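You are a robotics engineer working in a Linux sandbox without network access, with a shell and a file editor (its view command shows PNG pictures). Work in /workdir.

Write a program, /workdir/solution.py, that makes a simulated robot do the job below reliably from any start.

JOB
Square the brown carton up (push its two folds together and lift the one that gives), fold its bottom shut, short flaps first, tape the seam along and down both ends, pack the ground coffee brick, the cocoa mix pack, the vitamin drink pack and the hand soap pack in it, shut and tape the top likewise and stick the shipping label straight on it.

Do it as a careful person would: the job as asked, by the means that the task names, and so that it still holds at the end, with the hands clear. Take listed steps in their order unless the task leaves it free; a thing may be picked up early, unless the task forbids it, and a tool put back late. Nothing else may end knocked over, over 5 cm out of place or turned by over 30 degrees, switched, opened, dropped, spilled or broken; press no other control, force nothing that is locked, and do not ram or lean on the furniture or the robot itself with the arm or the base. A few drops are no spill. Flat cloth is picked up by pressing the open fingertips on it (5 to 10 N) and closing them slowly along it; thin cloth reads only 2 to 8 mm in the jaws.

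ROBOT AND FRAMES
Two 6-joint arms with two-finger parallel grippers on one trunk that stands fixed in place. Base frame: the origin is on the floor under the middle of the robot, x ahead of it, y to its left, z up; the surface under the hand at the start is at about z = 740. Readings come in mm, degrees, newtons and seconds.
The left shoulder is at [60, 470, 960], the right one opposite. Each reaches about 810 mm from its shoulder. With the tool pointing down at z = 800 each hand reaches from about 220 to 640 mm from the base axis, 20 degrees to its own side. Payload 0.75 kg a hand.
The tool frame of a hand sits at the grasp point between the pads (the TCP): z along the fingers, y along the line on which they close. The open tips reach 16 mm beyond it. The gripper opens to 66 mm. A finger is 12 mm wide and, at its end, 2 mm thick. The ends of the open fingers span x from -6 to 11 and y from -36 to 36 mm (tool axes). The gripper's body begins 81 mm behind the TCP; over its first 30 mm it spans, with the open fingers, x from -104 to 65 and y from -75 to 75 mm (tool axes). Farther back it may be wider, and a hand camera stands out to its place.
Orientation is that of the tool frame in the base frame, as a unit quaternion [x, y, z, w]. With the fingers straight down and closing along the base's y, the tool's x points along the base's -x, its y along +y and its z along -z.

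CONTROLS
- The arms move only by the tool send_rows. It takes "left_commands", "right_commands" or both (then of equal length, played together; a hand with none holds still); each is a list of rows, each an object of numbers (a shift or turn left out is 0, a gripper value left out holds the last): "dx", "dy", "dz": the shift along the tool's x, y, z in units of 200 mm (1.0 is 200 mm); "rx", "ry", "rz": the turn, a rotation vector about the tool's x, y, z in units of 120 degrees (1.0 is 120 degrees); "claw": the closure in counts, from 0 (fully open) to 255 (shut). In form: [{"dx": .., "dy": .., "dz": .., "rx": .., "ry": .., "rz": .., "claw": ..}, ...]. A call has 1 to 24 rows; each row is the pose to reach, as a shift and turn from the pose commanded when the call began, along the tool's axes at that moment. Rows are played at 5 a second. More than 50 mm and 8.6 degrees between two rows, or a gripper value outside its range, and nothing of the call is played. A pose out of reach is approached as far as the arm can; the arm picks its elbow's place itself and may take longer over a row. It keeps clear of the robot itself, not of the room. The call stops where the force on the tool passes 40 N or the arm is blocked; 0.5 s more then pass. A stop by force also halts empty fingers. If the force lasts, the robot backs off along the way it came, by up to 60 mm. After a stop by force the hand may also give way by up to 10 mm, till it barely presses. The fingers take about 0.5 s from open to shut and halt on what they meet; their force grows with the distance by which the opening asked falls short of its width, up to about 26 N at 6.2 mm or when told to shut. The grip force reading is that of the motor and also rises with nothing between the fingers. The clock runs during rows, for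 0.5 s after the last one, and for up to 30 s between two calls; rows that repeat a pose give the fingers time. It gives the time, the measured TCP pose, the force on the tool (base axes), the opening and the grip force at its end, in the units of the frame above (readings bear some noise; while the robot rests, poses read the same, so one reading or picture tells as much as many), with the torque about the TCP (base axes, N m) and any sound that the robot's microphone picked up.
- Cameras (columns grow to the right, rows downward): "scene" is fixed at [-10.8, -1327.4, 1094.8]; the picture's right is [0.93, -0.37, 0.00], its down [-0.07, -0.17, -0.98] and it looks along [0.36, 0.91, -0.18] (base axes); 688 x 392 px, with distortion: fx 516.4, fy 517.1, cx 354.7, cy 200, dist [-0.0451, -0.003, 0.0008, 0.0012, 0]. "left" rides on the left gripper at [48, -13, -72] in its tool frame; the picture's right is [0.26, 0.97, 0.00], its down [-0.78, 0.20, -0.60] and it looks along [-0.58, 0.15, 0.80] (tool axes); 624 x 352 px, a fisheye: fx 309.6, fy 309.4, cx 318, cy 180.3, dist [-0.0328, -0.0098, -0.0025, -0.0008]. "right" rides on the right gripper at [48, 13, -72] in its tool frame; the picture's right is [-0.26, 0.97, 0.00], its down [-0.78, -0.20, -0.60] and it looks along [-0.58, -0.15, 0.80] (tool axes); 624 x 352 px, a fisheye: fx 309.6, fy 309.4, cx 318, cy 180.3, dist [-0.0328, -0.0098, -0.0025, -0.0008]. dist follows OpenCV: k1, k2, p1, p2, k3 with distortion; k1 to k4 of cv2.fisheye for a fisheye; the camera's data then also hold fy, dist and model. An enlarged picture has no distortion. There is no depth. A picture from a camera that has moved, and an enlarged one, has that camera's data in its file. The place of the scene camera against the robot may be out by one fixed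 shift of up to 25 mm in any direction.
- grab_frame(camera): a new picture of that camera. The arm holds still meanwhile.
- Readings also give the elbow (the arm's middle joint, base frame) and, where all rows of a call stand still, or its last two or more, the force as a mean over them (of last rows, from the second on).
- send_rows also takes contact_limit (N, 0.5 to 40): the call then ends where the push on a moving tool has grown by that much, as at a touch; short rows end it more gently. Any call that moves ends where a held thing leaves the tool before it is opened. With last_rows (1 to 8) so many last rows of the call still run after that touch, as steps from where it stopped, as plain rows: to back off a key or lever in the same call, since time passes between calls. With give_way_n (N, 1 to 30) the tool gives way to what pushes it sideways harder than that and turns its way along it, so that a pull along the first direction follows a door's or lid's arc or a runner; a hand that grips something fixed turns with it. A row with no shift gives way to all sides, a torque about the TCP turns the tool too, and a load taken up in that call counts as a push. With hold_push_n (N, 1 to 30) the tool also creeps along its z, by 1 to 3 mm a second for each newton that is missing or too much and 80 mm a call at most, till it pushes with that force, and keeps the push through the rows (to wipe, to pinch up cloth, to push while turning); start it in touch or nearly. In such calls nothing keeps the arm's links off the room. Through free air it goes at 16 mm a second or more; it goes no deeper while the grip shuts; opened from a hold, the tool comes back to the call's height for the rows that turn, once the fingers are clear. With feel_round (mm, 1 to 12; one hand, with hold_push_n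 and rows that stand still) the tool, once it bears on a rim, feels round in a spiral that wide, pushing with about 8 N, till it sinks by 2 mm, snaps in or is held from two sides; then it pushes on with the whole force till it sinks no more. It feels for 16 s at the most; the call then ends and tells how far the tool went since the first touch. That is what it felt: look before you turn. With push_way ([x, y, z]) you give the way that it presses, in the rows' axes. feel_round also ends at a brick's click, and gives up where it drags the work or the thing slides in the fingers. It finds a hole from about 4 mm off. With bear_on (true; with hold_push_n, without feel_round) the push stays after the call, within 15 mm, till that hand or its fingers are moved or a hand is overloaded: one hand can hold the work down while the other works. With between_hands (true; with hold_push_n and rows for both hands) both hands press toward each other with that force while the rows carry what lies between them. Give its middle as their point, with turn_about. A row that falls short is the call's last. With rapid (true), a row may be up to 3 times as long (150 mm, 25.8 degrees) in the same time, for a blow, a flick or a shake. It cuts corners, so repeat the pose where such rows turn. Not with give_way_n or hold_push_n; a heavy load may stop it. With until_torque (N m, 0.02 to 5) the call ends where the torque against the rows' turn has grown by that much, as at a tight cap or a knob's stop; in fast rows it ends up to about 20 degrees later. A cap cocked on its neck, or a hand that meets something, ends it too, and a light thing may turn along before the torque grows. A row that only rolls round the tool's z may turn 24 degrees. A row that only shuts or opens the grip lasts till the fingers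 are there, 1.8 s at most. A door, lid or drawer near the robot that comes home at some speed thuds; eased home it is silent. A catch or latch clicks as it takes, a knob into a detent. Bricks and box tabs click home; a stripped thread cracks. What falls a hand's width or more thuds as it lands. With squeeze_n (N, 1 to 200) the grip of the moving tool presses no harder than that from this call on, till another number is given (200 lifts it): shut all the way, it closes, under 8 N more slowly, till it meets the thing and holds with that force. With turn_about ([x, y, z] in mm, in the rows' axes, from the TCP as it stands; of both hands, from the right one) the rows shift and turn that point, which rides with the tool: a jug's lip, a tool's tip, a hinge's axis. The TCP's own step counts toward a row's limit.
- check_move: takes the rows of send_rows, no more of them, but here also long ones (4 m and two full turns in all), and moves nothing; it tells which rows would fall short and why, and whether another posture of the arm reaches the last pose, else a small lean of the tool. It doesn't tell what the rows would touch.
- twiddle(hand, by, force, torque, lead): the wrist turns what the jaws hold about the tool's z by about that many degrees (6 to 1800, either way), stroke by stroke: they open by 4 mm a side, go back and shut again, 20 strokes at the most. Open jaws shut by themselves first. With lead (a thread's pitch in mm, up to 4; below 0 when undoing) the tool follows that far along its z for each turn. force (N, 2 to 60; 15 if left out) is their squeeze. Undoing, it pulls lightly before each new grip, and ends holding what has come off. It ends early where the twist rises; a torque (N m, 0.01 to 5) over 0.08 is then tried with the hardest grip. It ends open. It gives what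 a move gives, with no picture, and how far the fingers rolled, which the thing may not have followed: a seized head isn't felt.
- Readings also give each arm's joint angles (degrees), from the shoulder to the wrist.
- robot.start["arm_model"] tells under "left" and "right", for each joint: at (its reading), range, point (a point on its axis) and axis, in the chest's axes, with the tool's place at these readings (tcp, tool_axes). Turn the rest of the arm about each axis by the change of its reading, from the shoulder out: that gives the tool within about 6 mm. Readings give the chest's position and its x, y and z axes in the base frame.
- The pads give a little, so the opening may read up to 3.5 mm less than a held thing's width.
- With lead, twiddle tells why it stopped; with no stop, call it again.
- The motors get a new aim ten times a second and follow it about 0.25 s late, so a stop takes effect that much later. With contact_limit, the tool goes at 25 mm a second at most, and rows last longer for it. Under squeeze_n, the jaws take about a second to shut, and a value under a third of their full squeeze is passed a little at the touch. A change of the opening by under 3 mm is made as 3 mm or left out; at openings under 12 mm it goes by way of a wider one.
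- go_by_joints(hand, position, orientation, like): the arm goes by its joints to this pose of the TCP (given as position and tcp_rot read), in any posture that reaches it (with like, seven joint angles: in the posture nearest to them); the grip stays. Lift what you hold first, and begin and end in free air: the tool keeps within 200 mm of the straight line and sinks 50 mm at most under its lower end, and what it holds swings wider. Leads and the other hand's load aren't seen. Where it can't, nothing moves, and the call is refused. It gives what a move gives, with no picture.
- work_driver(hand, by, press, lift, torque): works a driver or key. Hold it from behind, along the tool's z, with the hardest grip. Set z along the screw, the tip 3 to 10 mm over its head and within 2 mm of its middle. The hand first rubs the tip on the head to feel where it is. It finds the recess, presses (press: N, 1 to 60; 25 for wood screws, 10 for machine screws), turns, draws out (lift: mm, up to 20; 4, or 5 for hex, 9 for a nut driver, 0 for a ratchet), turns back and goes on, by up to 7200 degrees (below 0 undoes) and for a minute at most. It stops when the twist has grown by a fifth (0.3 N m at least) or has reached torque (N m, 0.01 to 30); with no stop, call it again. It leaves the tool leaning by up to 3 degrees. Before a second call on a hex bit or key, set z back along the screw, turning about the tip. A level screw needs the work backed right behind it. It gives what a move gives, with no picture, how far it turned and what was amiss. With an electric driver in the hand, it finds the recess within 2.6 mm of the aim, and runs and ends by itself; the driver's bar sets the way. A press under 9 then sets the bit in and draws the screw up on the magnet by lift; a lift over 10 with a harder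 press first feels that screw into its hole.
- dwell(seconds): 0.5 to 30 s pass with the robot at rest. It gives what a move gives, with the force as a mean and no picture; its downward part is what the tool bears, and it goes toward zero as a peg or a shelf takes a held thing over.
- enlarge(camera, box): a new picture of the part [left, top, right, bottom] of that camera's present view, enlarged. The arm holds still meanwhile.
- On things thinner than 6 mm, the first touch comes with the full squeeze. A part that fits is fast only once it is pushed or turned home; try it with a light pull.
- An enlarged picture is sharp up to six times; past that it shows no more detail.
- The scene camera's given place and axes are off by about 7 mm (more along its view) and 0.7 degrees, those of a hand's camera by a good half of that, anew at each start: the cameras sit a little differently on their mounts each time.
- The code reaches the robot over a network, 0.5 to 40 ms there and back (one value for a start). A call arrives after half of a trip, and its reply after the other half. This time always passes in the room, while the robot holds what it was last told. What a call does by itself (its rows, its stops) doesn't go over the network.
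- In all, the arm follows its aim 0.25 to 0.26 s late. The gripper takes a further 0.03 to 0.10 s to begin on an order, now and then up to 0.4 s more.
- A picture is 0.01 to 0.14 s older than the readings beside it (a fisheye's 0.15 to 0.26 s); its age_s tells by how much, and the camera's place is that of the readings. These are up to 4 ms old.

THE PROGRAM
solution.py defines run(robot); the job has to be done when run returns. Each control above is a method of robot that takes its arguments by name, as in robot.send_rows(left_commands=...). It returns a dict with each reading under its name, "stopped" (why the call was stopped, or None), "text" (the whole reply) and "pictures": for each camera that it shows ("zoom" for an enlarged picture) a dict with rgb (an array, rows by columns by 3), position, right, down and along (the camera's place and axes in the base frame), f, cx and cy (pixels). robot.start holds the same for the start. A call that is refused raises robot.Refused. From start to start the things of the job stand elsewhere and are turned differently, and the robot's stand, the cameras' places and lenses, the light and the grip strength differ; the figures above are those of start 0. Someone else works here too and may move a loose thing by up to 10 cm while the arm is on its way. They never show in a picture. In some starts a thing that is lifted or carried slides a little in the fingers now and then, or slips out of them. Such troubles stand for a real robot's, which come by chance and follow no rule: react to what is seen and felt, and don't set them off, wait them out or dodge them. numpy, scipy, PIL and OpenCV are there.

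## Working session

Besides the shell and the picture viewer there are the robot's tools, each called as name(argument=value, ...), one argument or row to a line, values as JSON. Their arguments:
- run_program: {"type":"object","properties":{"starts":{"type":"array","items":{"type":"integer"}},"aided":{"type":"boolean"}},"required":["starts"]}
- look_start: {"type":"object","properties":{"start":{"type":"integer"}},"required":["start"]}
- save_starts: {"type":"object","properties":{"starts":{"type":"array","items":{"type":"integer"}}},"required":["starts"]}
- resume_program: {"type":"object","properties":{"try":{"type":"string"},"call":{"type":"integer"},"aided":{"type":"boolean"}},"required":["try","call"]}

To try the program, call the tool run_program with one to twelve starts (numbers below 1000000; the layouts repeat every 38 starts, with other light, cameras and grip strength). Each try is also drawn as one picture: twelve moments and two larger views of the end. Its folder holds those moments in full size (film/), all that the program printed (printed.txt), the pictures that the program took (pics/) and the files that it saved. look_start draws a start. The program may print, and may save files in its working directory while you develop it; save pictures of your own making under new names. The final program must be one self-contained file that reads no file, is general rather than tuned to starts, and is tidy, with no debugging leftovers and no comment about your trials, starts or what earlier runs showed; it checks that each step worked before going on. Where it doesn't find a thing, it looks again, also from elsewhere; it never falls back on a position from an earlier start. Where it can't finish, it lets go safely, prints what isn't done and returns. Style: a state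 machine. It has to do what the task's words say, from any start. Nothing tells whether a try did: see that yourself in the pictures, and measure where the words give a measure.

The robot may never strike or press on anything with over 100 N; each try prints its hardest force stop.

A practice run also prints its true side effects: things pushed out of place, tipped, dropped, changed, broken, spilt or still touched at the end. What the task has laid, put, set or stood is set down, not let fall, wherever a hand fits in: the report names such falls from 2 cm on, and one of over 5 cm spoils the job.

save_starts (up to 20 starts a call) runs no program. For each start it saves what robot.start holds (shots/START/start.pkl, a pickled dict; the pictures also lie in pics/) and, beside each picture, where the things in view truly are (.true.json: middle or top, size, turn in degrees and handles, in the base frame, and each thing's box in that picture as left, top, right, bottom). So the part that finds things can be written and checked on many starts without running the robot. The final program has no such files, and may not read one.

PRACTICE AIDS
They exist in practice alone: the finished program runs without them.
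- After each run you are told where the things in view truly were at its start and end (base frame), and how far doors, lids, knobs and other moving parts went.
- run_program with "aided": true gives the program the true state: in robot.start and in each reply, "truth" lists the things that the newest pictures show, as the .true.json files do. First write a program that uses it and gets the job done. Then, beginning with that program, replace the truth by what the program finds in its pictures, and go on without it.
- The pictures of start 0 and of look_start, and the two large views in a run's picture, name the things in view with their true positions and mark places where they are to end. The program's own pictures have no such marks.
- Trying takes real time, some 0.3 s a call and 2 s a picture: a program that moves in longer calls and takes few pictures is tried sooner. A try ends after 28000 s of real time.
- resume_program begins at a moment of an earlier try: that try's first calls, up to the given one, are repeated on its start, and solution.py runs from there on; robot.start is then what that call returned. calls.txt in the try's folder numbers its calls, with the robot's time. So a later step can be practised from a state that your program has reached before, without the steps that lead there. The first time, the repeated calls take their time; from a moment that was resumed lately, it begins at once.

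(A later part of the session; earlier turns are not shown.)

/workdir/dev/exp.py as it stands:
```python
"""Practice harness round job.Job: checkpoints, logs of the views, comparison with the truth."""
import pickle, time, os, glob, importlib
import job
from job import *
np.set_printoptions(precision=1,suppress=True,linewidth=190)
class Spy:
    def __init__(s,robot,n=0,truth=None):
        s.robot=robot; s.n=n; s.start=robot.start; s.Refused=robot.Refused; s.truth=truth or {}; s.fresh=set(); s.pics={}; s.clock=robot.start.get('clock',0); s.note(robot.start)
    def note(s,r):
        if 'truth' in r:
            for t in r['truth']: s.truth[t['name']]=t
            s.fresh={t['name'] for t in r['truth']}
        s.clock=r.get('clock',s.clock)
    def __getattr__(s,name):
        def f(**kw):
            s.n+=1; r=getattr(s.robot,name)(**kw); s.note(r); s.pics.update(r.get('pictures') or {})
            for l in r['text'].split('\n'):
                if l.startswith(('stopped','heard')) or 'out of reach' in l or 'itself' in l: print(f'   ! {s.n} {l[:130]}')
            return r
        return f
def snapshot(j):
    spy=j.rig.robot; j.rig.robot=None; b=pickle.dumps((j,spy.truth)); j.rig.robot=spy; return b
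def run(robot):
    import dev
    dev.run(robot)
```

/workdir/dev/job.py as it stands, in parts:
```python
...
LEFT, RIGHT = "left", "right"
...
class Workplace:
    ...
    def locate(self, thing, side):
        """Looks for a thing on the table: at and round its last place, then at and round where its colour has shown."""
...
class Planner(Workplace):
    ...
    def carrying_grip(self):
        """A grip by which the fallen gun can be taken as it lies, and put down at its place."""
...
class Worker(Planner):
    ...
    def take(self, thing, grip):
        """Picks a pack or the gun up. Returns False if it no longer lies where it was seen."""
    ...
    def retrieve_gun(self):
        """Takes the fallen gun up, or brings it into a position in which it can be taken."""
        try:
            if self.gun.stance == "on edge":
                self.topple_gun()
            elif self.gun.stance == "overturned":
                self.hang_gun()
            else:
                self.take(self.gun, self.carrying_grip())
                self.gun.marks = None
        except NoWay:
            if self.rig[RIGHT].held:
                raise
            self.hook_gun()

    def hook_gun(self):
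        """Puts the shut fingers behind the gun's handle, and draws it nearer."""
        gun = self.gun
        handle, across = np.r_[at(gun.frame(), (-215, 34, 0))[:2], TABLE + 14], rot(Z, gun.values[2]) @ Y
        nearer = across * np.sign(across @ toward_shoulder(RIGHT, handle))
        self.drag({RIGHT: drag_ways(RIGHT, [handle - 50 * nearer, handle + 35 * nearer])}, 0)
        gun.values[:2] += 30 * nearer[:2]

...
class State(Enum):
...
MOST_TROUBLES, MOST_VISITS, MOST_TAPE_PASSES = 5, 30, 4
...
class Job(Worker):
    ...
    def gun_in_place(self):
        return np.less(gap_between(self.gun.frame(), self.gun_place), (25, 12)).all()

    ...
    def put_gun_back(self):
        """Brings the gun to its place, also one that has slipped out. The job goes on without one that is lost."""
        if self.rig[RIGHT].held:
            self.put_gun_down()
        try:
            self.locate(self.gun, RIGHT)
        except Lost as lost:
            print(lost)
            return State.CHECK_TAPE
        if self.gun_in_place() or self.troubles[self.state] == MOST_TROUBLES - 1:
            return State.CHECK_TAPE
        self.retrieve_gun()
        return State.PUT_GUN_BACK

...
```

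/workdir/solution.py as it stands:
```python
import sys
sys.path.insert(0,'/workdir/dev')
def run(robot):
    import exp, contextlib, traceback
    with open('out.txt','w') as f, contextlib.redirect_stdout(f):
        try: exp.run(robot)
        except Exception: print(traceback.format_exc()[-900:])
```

```bash
cd /workdir && sed -n 1,93p src/h_skills.py && cat dev/trial.py
```

```text
# ---------------------------------------------------------------------------------------------
# Handling
# ---------------------------------------------------------------------------------------------

class Worker(Planner):
    """The pieces of handwork that the job is made of."""

    def withdraw(self, sides, back=25, up=30, step=15):
        """Takes hands off what they touch."""
        for side in sides:
            self.rig[side].exert()
        goals = {side: reachable(side, shift(backed(self.rig[side].goal(), back), up * Z)) for side in sides}
        self.rig.move(goals, step)

    def free_hand(self, side):
        """After trouble: takes a hand out of the work. It keeps only a pack, the gun or the label."""
        arm = self.rig[side]
        held = arm.held
        arm.exert()
        if held and arm.width < held.thing.grasp[0]:
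            held.release()
        elif held and held.thing is self.carton:
            self.rig.move({side: shift(arm.goal(), (TABLE - skin(held.boxes(), 500)[:, 2].min()) * Z)}, 10)
            held.release()
        if not arm.held:
            self.rig.grip(side, arm.width + 20, 3, squeeze_n=FULL_SQUEEZE)
        room = clearance(skin(arm.boxes()), self.obstacles()[1:] + self.rig[other(side)].boxes())
        if room < 40 or arm.goal()[2, 3] < TABLE + 80:
            self.withdraw([side], *((0, 110) if arm.held else (55, 30)), step=10)

    def drag(self, options, force):
        """Presses the shut fingers on something and slides it along, each hand by the handiest of its ways."""
        rig = self.rig
        ways = {side: self.approach(side, [[shift(way[0], 25 * Z)] + way for way in options[side]], SHUT)[1:]
                for side in options}
        rig.settle(*ways)
        rig.move({side: way[0] for side, way in ways.items()}, 9)
        for side in ways:
            rig[side].exert(-force * Z, EDGE)
        rig.stay(ways)
        rig.move({side: way[1:] for side, way in ways.items()}, 13)
        self.withdraw(ways, 0, 35)

    def nudge(self, pack):
        side, way = self.nudge_plan(pack)
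        self.rest(other(side))
        self.drag({side: [way]}, 6)
        pack.values[:2] += (way[1] - way[0])[:2, 3]
        pack.sure = False
        if side == RIGHT:
            self.rest(RIGHT)

    def take(self, thing, grip):
        """Picks a pack or the gun up. Returns False if it no longer lies where it was seen."""
        rig, side, last = self.rig, thing.hand, thing.values.copy()
        self.approach(side, [[backed(thing.frame() @ grip, 50), thing.frame() @ grip]], thing.opening)
        thing.sure = False
        if self.measure(thing, self.look(side), (14, 8, 4, 3)) < FITS or norm(thing.values - last) > 12:
            thing.values = last
            return False
        M = thing.frame() @ grip
        rig.move({side: backed(M, 27)}, 15)
        rig.settle(side)
        rig.move({side: M}, 9)
        miss = at(inv(rig[side].tool()), M[:3, 3]) * (1, 0, 1)
        rig.grip(side, SHUT, squeeze_n=thing.squeeze)
        if not rig[side].grasps(thing):
            raise Trouble(f"the {thing.name} is not in the jaws")
        rig[side].held = Held(thing, rig[side], pose(miss) @ inv(grip))
        if thing is self.gun:
            self.gun.marks = handle_marks(self.look(side)[0])
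        rig.move({side: reachable(side, shift(M, thing.hover * Z))}, 10)
        return True

    def take_gun(self):
        """Picks the gun up. Jaws that are set askew turn it into line as they shut."""
        grip = self.gun_grip(self.gun.frame())
        if self.take(self.gun, grip):
            held = self.rig[RIGHT].held
            held.taken = held.taken @ grip @ inv(GUN_GRIP)

    def gun_sits_well(self):
        """Notes how far the gun has slid in the jaws. Returns whether it can still be worked with."""
        held = self.rig[RIGHT].held
        (first_edge, first_end), (edge, end) = self.gun.marks, handle_marks(self.look(RIGHT)[0])
        along, down = end * first_edge / edge - first_end, (first_edge / edge - 1) * HANDLE_DEPTH
        print("   slide", round(along), round(down)) #DEV
        well = along < 20 and down < 14
        held.values[:3] = held.taken[:3, :3] @ (vec(0.7 * along, 0, 0) if well else vec(along, 0, -down))
        return well

from exp import *
def patch(Dev):
    def make_room(s):
        home=s.gun_place; g=s.gun; T=lambda:s.rig.robot.truth['red tape gun']
        def bring(place):
            s.gun_place=place
            for _ in range(6):
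                try:
                    st=s.put_gun_back()
                except Trouble as e:
                    print('TROUBLE',e); s.recover(); continue
                h=s.rig[RIGHT].held
                if h: print('  grip', np.round(inv(h.taken)[:3,[0,2]].T,2).tolist())
                if st is State.CHECK_TAPE: break
            print('BROUGHT',np.round(place[:2,3]),round(yaw_of(place)),'->',g.values.round(),T()['centre'],T()['yaw'],T()['tilt'],flush=True)
        def odd(x,y,yaw): return flat_pose(x,y,yaw,TABLE+29)@pose((142,-51,0))
        s.rest(LEFT); s.rest(RIGHT)
        k=int(abs(s.carton.values[0]))%2
        print('carton',s.carton.values[:3])
        bring(odd(572,-598,114)); bring(home)
        bring(odd(470,-640,175)); bring(home)
        bring(odd(540,-620,-80))
        for _ in range(2):
            s.hook_gun(); print('HOOKED',g.values.round(),T()['centre'],T()['yaw'],T()['tilt']); s.locate(g,RIGHT)
        bring(home)
        raise SystemError
    Dev.make_room=make_room
```

```bash
cd /workdir && sed -n 160,230p src/h_skills.py && cat final.sh devmode.sh
```

```text
    def set_down(self, thing, M):
        """Lowers a thing in the hand till its frame is at M, and lets go of it."""
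        rig, side = self.rig, thing.hand
        held = rig[side].held
        self.approach(side, [[reachable(side, shift(held.hand_for(M), thing.hover * Z)), held.hand_for(M)]], step=28)
        if thing is not self.gun:
            self.check_hold()
        elif self.gun.marks:
            self.gun_sits_well()
        rig.move({side: shift(held.hand_for(M), 15 * Z)}, 15)
        rig.settle(side)
        rig.move({side: shift(held.hand_for(M), -Z)}, 6)
        held.release()
        rig.grip(side, thing.opening, 3, squeeze_n=FULL_SQUEEZE)
        self.withdraw([side], 50, 0)

    def meet_folds(self, wall, higher):
        """Brings the fingertips to the lying carton's two folds. At a flat one, the table tells the height;
        one that is partly open is pushed back to the squaring spot."""
        rig, carton = self.rig, self.carton

        def hands(gap, height=0.0):
            return {LEFT: shift(fixed_fold_stop(carton, wall, gap), height * Z),
                    RIGHT: shift(rising_fold_push(carton, wall, gap), height * Z)}

        offset = (self.squaring_spot[:2] - carton.values[:2]) @ carton.frame()[:2, 0]
        home = carton.moved(carton.values[:3] + offset * (carton.stance == "tube") * np.r_[carton.frame()[:2, 0], 0])
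        for side in SIDES:
            later = [M for hand, M in squaring_ways(home) if hand == side]
            self.approach(side, [[hands(16, 30)[side], hands(0)[side]] + later[1:]], SHUT)
        rig.move(hands(10, 7), 12)
        rig.settle(*SIDES)
        if carton.stance == "flat":
            for side in SIDES:
                rig[side].exert(-3 * Z, EDGE)
            rig.move({LEFT: hands(6)[LEFT], RIGHT: hands(6, -4.5)[RIGHT]}, 4)
            higher += rig[RIGHT].lag()[2] - 1.5
            rig[RIGHT].exert()
            rig.move({RIGHT: hands(5, higher)[RIGHT]}, 3)
            rig.settle(RIGHT, within=0.8, along=Z)
        rig.move({LEFT: hands(0)[LEFT], RIGHT: hands(0, higher)[RIGHT]}, 3)
        if carton.stance == "tube":
            carton.values = home.values
            rig.move(hands(0), 8)

    def push_open(self, first):
        """Pushes the folds together and lifts the one that gives, till the walls stand upright."""
        rig, carton = self.rig, self.carton

        def squeeze(wall, share=1.0):
            push = share * np.interp(wall, (7, 14, 25, 45, 90), (16, 13, 9, 5, 3)) * carton.frame()[:3, 0]
            rig[LEFT].exert(push - np.interp(wall, (25, 62), (3, 1)) * Z, EDGE)
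            rig[RIGHT].exert(-push - np.interp(wall, (45, 90), (0, 9)) * Z, EDGE)

        def apart():
            return norm(at(rig[LEFT].tool(), EDGE) - at(rig[RIGHT].tool(), EDGE))

        def go(*walls, step=7):
            rig.move({LEFT: [fixed_fold_stop(carton, wall) for wall in walls],
                      RIGHT: [rising_fold_push(carton, wall) for wall in walls]}, step)

        for share in (0.5, 1):
            squeeze(first, share)
            rig.stay(SIDES, 2)
        before = apart()
        for wall in (wall for wall in (7, 14, 25, 35, 45, 54, 62, 69, 75, 83, 90) if wall > first + 3):
            squeeze(wall)
            go(wall)
            if wall == 35 and first < 10 and apart() > before - 7:
                go(20, 4, step=12)
#!/bin/bash
# builds the self-contained solution.py
cd /workdir; ./build.sh; grep -v '#DEV' dev/job.py > solution.py; python3 -c "import ast;ast.parse(open('/workdir/solution.py').read())"; wc -l solution.py
#!/bin/bash
cd /workdir; ./build.sh; cp dev/stub.py solution.py
```

```bash
cd /workdir && cp -r src old/src_1626 && python3 - <<'E'
import sys
sys.path.insert(0,'an'); from sub import *
sub('h','''            else:
                self.take(self.gun, self.carrying_grip())
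                self.gun.marks = None
        except NoWay:''','''            elif self.take(self.gun, self.carrying_grip()):
                self.gun.marks = None
            else:
                self.locate(self.gun, RIGHT)
                self.hook_gun()
        except NoWay:''')
sub('i','''        if self.gun_in_place() or self.troubles[self.state] == MOST_TROUBLES - 1:
            return State.CHECK_TAPE
''','''        hopeless = self.troubles[self.state] == MOST_TROUBLES - 1 or self.visits[self.state] > MOST_VISITS - 8
        if self.gun_in_place() or hopeless:
            return State.CHECK_TAPE
''')
E
: > dev/trial.py; ./final.sh; python3 an/lint.py; awk 'length>120' solution.py; grep -n "#DEV" src/*.py | head -40
```

```text
3009 dev/job.py
2996 solution.py
undefined []
unused names []
unused defs ['__getitem__']
unused attrs set()
parts {'values'}
guises {'unlikely'}
src/c_rig.py:51:        self.force = np.array(reply.get(side + "_mean force", reply[side + "_wrist_force"]), float) #DEV
src/d_sight.py:432:    print("   gains", np.round(np.min(gains, 0) * 100).astype(int)) #DEV
src/f_job.py:90:        self.support = on_edges, in_view #DEV
src/f_job.py:150:                    self.share = share #DEV
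src/f_job.py:183:        print("   inside", np.round([25 * sample(view.tint(pack.tint), pixels).sum() / pack.size[0] / pack.size[1] for pack in self.packs], 1)) #DEV
src/h_skills.py:89:        print("   slide", round(along), round(down)) #DEV
src/h_skills.py:336:        print("   lag", side, rig[side].lag().round()) #DEV
src/h_skills.py:357:        print("   lag span", rig[LEFT].lag().round()) #DEV
src/h_skills.py:385:            print("   aim", aside) #DEV
src/h_skills.py:396:        print("   refit", np.round(gap_between(twin.mouth(), carton.mouth()), 1)) #DEV
src/h_skills.py:505:        print("   lag stow", arm.lag().round()) #DEV
src/h_skills.py:509:            print("   lag stow", arm.lag().round()) #DEV
src/i_job.py:64:                if not isinstance(trouble, Trouble): import traceback; print(traceback.format_exc()) #DEV
```

```bash
cd /workdir && cat src/f_job.py
```

```text
# ---------------------------------------------------------------------------------------------
# What the robot knows of its workplace, and how it looks about
# ---------------------------------------------------------------------------------------------

# Joint angles (left, right) from which the hands' cameras look over the table, with well varied wrists.
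SURVEY = (((14, 10, 110, 46, 37, 152), (49, 36, 64, 8, 73, 136)),
          ((52, 35, 67, -8, 71, 103), (-11, 9, 111, 36, 55, 132)),
          ((43, 41, 59, 29, 96, -8), (-38, 27, 99, 50, 107, 11)),
          ((2, -16, 147, 71, 57, -27), (42, 7, 109, 37, 50, 17)),
          ((74, 34, 81, -67, 93, -102), (47, 19, 104, -58, 92, -82)),
          ((65, 17, 97, -53, 23, -106), (37, -33, 160, -86, 37, -17)),
          ((17, 37, 65, 64, 102, 57), (36, 30, 73, 37, 82, 0)),
          ((15, 5, 85, 0, 85, 15), (-8, 0, 85, 0, 80, -8)))
# From where a thing is looked for: how far aside of it, and how much higher than at first.
VIEWPOINTS = (0 * X, 0), (0 * X, 110), (110 * Y, 60), (-110 * Y, 60), (-110 * X, 60), (110 * X, 60)
FITS = 0.45     # the share of a silhouette that has to lie on edges
REST = vec(12, 0, 88, 0, 88, 12)
PLATFORM = 182, 835     # the front and top of what the arms are mounted on
FURNITURE = [box(np.eye(4), (-400, 1500), (-1500, 1500), (TABLE - 200, TABLE)),
             box(np.eye(4), (-400, PLATFORM[0]), (-700, 700), (775, PLATFORM[1]))]


class Workplace:
    """The things on the table, and the means to get about between them and to measure them."""

    def __init__(self, robot):
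        self.rig = Rig(robot)
        self.carton, self.gun, self.feeder = Carton(), Gun(), Feeder()
        self.packs = [Pack("ground coffee brick", "yellow", (100, 52, 40), (1, -1)),
                      Pack("cocoa mix pack", "purple", (95, 52, 36), (-1, 1)),
                      Pack("vitamin drink pack", "orange", (85, 45, 30), (1, 1)),
                      Pack("hand soap pack", "green", (70, 45, 30), (-1, -1))]
        self.near_edge = self.left_edge = None
        self.leaflet, self.seen = [], set()

    def things(self):
        return [self.carton, self.gun, self.feeder] + [pack for pack in self.packs if not pack.packed()]

    def obstacles(self, *ignored):
        ignored += tuple(arm.held.thing for arm in self.rig.arms.values() if arm.held)
        return FURNITURE + self.leaflet + [b for thing in self.things() if thing in self.seen and thing not in ignored
                                           for b in thing.boxes()]

    def approach(self, side, ways, opening=None, step=36):
        """Travels to the beginning of the handiest of some ways, and returns that way."""
        hand, options = skin(hand_boxes(np.eye(4), SHUT), 40), []
        for way in ways:
            if found := self.rig[side].posture_for(way):
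                room = min(clearance(at(M, hand), FURNITURE[1:], 15) for M in way)
                options.append((found[0] + 10 * (15 - room), found[1], way))
        trouble = NoWay(f"the {side} arm cannot reach {ways[0][-1][:3, 3].round() if ways else 'its work'}")
        for _, q, way in sorted(options, key=lambda option: option[0])[:4]:
            try:
                self.rig.travel(side, q, self.obstacles(), opening, step)
                return way
            except NoWay as failure:
                trouble = failure
        raise trouble

    def rest(self, *sides):
        for side in sides:
            if np.abs(self.rig[side].goal_q - REST).max() > 1:
                self.rig.travel(side, REST, self.obstacles())

    def gaze(self, side, points, offsets):
        """Brings a hand's camera to one of the offsets from some points, with as many of them in view as can be."""
        arm, mount = self.rig[side], nominal_mount(side)
        body, obstacles = skin(arm.body(OPEN), 40), self.obstacles() + self.rig[other(side)].boxes()
        fingers, options = finger_boxes(inv(mount), OPEN, 4), []
        for offset, roll, tilt in itertools.product(offsets, range(0, 360, 30), (-14, -4)):
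            camera = pose(points.mean(0) + offset, aim(-offset, rot(Z, roll) @ X) @ rot(X, tilt))
            local, M = at(inv(camera), points), camera @ inv(mount)
            framed = (np.abs(np.arctan2(local[:, :2], local[:, 2:])) < (0.9, 0.55)).all(1)
            shown = framed & ~hidden(0 * Z, local, fingers)
            if reach(side, M) < 575 and clearance(at(M, body), obstacles, 30) > 25 and arm.posture_for([M]):
                options.append((shown.mean(), M))
        most = max((share for share, _ in options), default=0)
        self.approach(side, [[M] for share, M in options if share > most - 0.1], OPEN)

    def look(self, *sides):
        self.rig.call("dwell", seconds=0.5)
        return [View(self.rig.picture(side), self.rig, side) for side in sides]

    def measure(self, thing, views, radii=(12, 7, 4, 3), **options):
        """Fits a thing to the views. Returns the share of its silhouette that lies on their edges."""
        screens = [b for o in self.things() if o.name != thing.name and o in self.seen for b in o.boxes()]
        on_edges, in_view = fit(views, [thing], radii, screens, **options).get(thing, (0, 0))
        self.support = on_edges, in_view #DEV
        return on_edges / max(in_view, 25)

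    def measure_carton(self, carton, views):
        """Fits the carton to the views, and once more if a flap turns out to stand at quite another angle."""
        share = self.measure(carton, views, (30, 20, 12, 7, 4, 3), plain=0.15)
        if not carton.lies() and not carton.shut():
            values = scanned_flaps(carton, views)
            if (values != carton.values).any():
                carton.values = values
                share = self.measure(carton, views, plain=0.15)
        return share

    def locate(self, thing, side):
        """Looks for a thing on the table: at and round its last place, then at and round where its colour has shown."""
        middle, views = thing.middle(), []
        height, radius = (300, 340) if thing is self.carton else (220, 260)
        for again, (aside, more) in itertools.product((False, True), VIEWPOINTS):
            if again and views and not aside.any():
                middle[:2] = glimpse(thing, views, self.backdrop())
            place = middle + aside
            offsets = [(height + more) * unit(Z + slant * toward_shoulder(side, place)) for slant in (0.15, 0.5, 0.9)]
            with contextlib.suppress(NoWay):
                self.gaze(side, thing.landmarks() + place - thing.middle(), offsets)
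                views += self.look(side)
                for twin in thing.guises(unlikely=len(views) > 2):
                    if self.recognise(twin, views[-1], area_round(place, radius)):
                        thing.values, thing.stance, thing.sure = twin.values, twin.stance, True
                        self.seen.add(thing)
                        return
        raise Lost(f"the {thing.name} is not to be seen")

    def recognise(self, thing, view, area):
        """Puts a thing where the view shows it within an area. Returns whether it is really there."""
        last_yaw = thing.values[2]
        if find(thing, [view], area, self.backdrop()) < 0.4:
            return False
        turned = thing.period == 180 and abs(wrap(thing.values[2] - last_yaw)) > 90
        if turned or thing.stance == "on edge" and not roll_shows(thing, view):
            thing.values = thing.reversed().values
        return self.measure(thing, [view]) > FITS and (not isinstance(thing, Gun) or roll_shows(thing, view))

    def inspect(self, *guesses):
        """Measures the opened carton's place and folds from two sides. Guesses are other shapes that it may have."""
        carton, results = self.carton, []
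        home = toward_shoulder(RIGHT, carton.mouth()[:3, 3])
        for distance, slants, enough in ((390, (0.7, 0.5), 0.5), (450, (0.3, 0.5, 1), 0.42)):
            views = []
            for asides in ((20, 35), (-20, -35)):
                self.gaze(RIGHT, carton.landmarks(), [distance * unit(Z + slant * rot(Z, aside) @ home)
                                                      for aside in asides for slant in slants])
                views += self.look(RIGHT)
            for moved in (False, True):
                for shape in (carton, *guesses):
                    twin = shape.changed(search(shape, views) if moved else shape.values)
                    share = self.measure_carton(twin, views)
                    results.append((share - 0.05 * (shape is not carton), twin))
                share, twin = max(results, key=lambda result: result[0])
                if share > (enough if moved else 0.6):
                    carton.values, carton.stance = twin.values, twin.stance
                    self.share = share #DEV
                    return
        raise Trouble("the carton is not to be seen as it should be")

    def tape_gaps(self):
        """The stretches of the tape's track on which the right camera finds a gap, also from other sides."""
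        carton, gaps = self.carton, []
        far, near = ([(end, 0, z) for z in (-10, -27, -43)] for end in (114, -114))
        stretches = {"far end": (far, ((80, 120), [-190], (40, 90, 140)), ((60, 110), [-120], (170, 220))),
                     "near end": (near, ((-90, -140), [-170], (90, 140, 190)), ((-80, -130), (-40, 40), (200, 250))),
                     "seam": ([(along, 0, 2) for along in range(-99, 100, 18)], ((-60, 0), (-100, -160), [300]),
                              ((-30, 20, 70), [-220], (140, 180)), ((-150, 120), (0, -60), [260]))}
        for name, (track, *viewpoints) in stretches.items():
            mouth, shown = carton.mouth(), np.zeros(len(track), bool)
            face = np.concatenate([at(mouth, np.add(track, (0, aside, 0))) for aside in (-55, 0, 55)])
            for offsets in viewpoints:
                self.gaze(RIGHT, face, [mouth[:3, :3] @ offset for offset in itertools.product(*offsets)])
                views, twin = self.look(RIGHT), carton.changed(carton.values)
                self.measure(twin, views, plain=0.15)
                shown |= tape_shows(views[0], at(twin.mouth(), track), mouth[:3, 1])
                if shown.all():
                    break
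            else:
                gaps.append(name)
        return gaps

    def look_inside(self):
        """Notes which packs show on the open carton's floor."""
        carton = self.carton
        floor = at(carton.frame(), list(itertools.product(range(-100, 101, 5), range(-65, 66, 5), [40])))
        self.gaze(RIGHT, floor[::13], [vec(x, y, 320) for x in (0, -30) for y in (0, -30)])
        view = self.look(RIGHT)[0]
        pixels = view.project(floor[view.sees(floor, carton.boxes())])
        print("   inside", np.round([25 * sample(view.tint(pack.tint), pixels).sum() / pack.size[0] / pack.size[1] for pack in self.packs], 1)) #DEV
        for pack in (pack for pack in self.packs if not pack.sure):
            inside = 25 * sample(view.tint(pack.tint), pixels).sum() > 0.2 * pack.size[0] * pack.size[1]
            pack.floor = TABLE + Carton.FLOOR * inside

    def backdrop(self):
        return self.leaflet + [box(pose((740, 0, TABLE)), (0, 500), span(2000), span(100))]

    def learn_colours(self, views, carton=None):
        for arm in self.rig.arms.values():
            arm.card = card_chroma([view for view in views if view.arm is arm], carton)
        for view in views:
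            view.tints.clear()

    def survey(self):
        """Finds everything, and learns the errors of the arms and cameras from how the views agree."""
        rig, carton, views = self.rig, self.carton, []
        for postures in SURVEY:
            rig.swing({side: [vec(*q)] for side, q in zip(SIDES, postures)})
            views += self.look(*SIDES)
        self.learn_colours(views)
        if find(carton, views, WHOLE_TABLE) < 0.3:
            raise Trouble("the carton is not to be seen")
        fit(views, [carton], (40, 30, 20, 12, 7, 4), calibrate=True)
        self.learn_colours(views, carton)
        carton.values = max((carton, carton.reversed()), key=lambda twin: slit_darkness(twin, views)).values
        self.near_edge, self.left_edge, self.leaflet = table_limits(views)
        self.seen, taken = {carton}, self.backdrop()
        for thing in self.things()[1:]:
            if find(thing, views, WHOLE_TABLE, taken) > 0.25:
                self.seen.add(thing)
                taken += grown(thing.boxes(), 15)
        self.feeder.values[2] = wrap(self.feeder.values[2], 180)
        sharp = [thing for thing in self.things() if thing in self.seen - {self.gun}]
        fit(views, sharp, (12, 8, 5, 3, 3), calibrate=True)
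        for thing in self.things():
            side = RIGHT if thing is self.gun else LEFT
            thing.sure = thing in self.seen
            if not thing.sure:
                thing.values[:2] = SHOULDER[side][:2] + (400, -200 if side == LEFT else -100)
            if not thing.sure or thing is self.gun:
                self.locate(thing, side)
```

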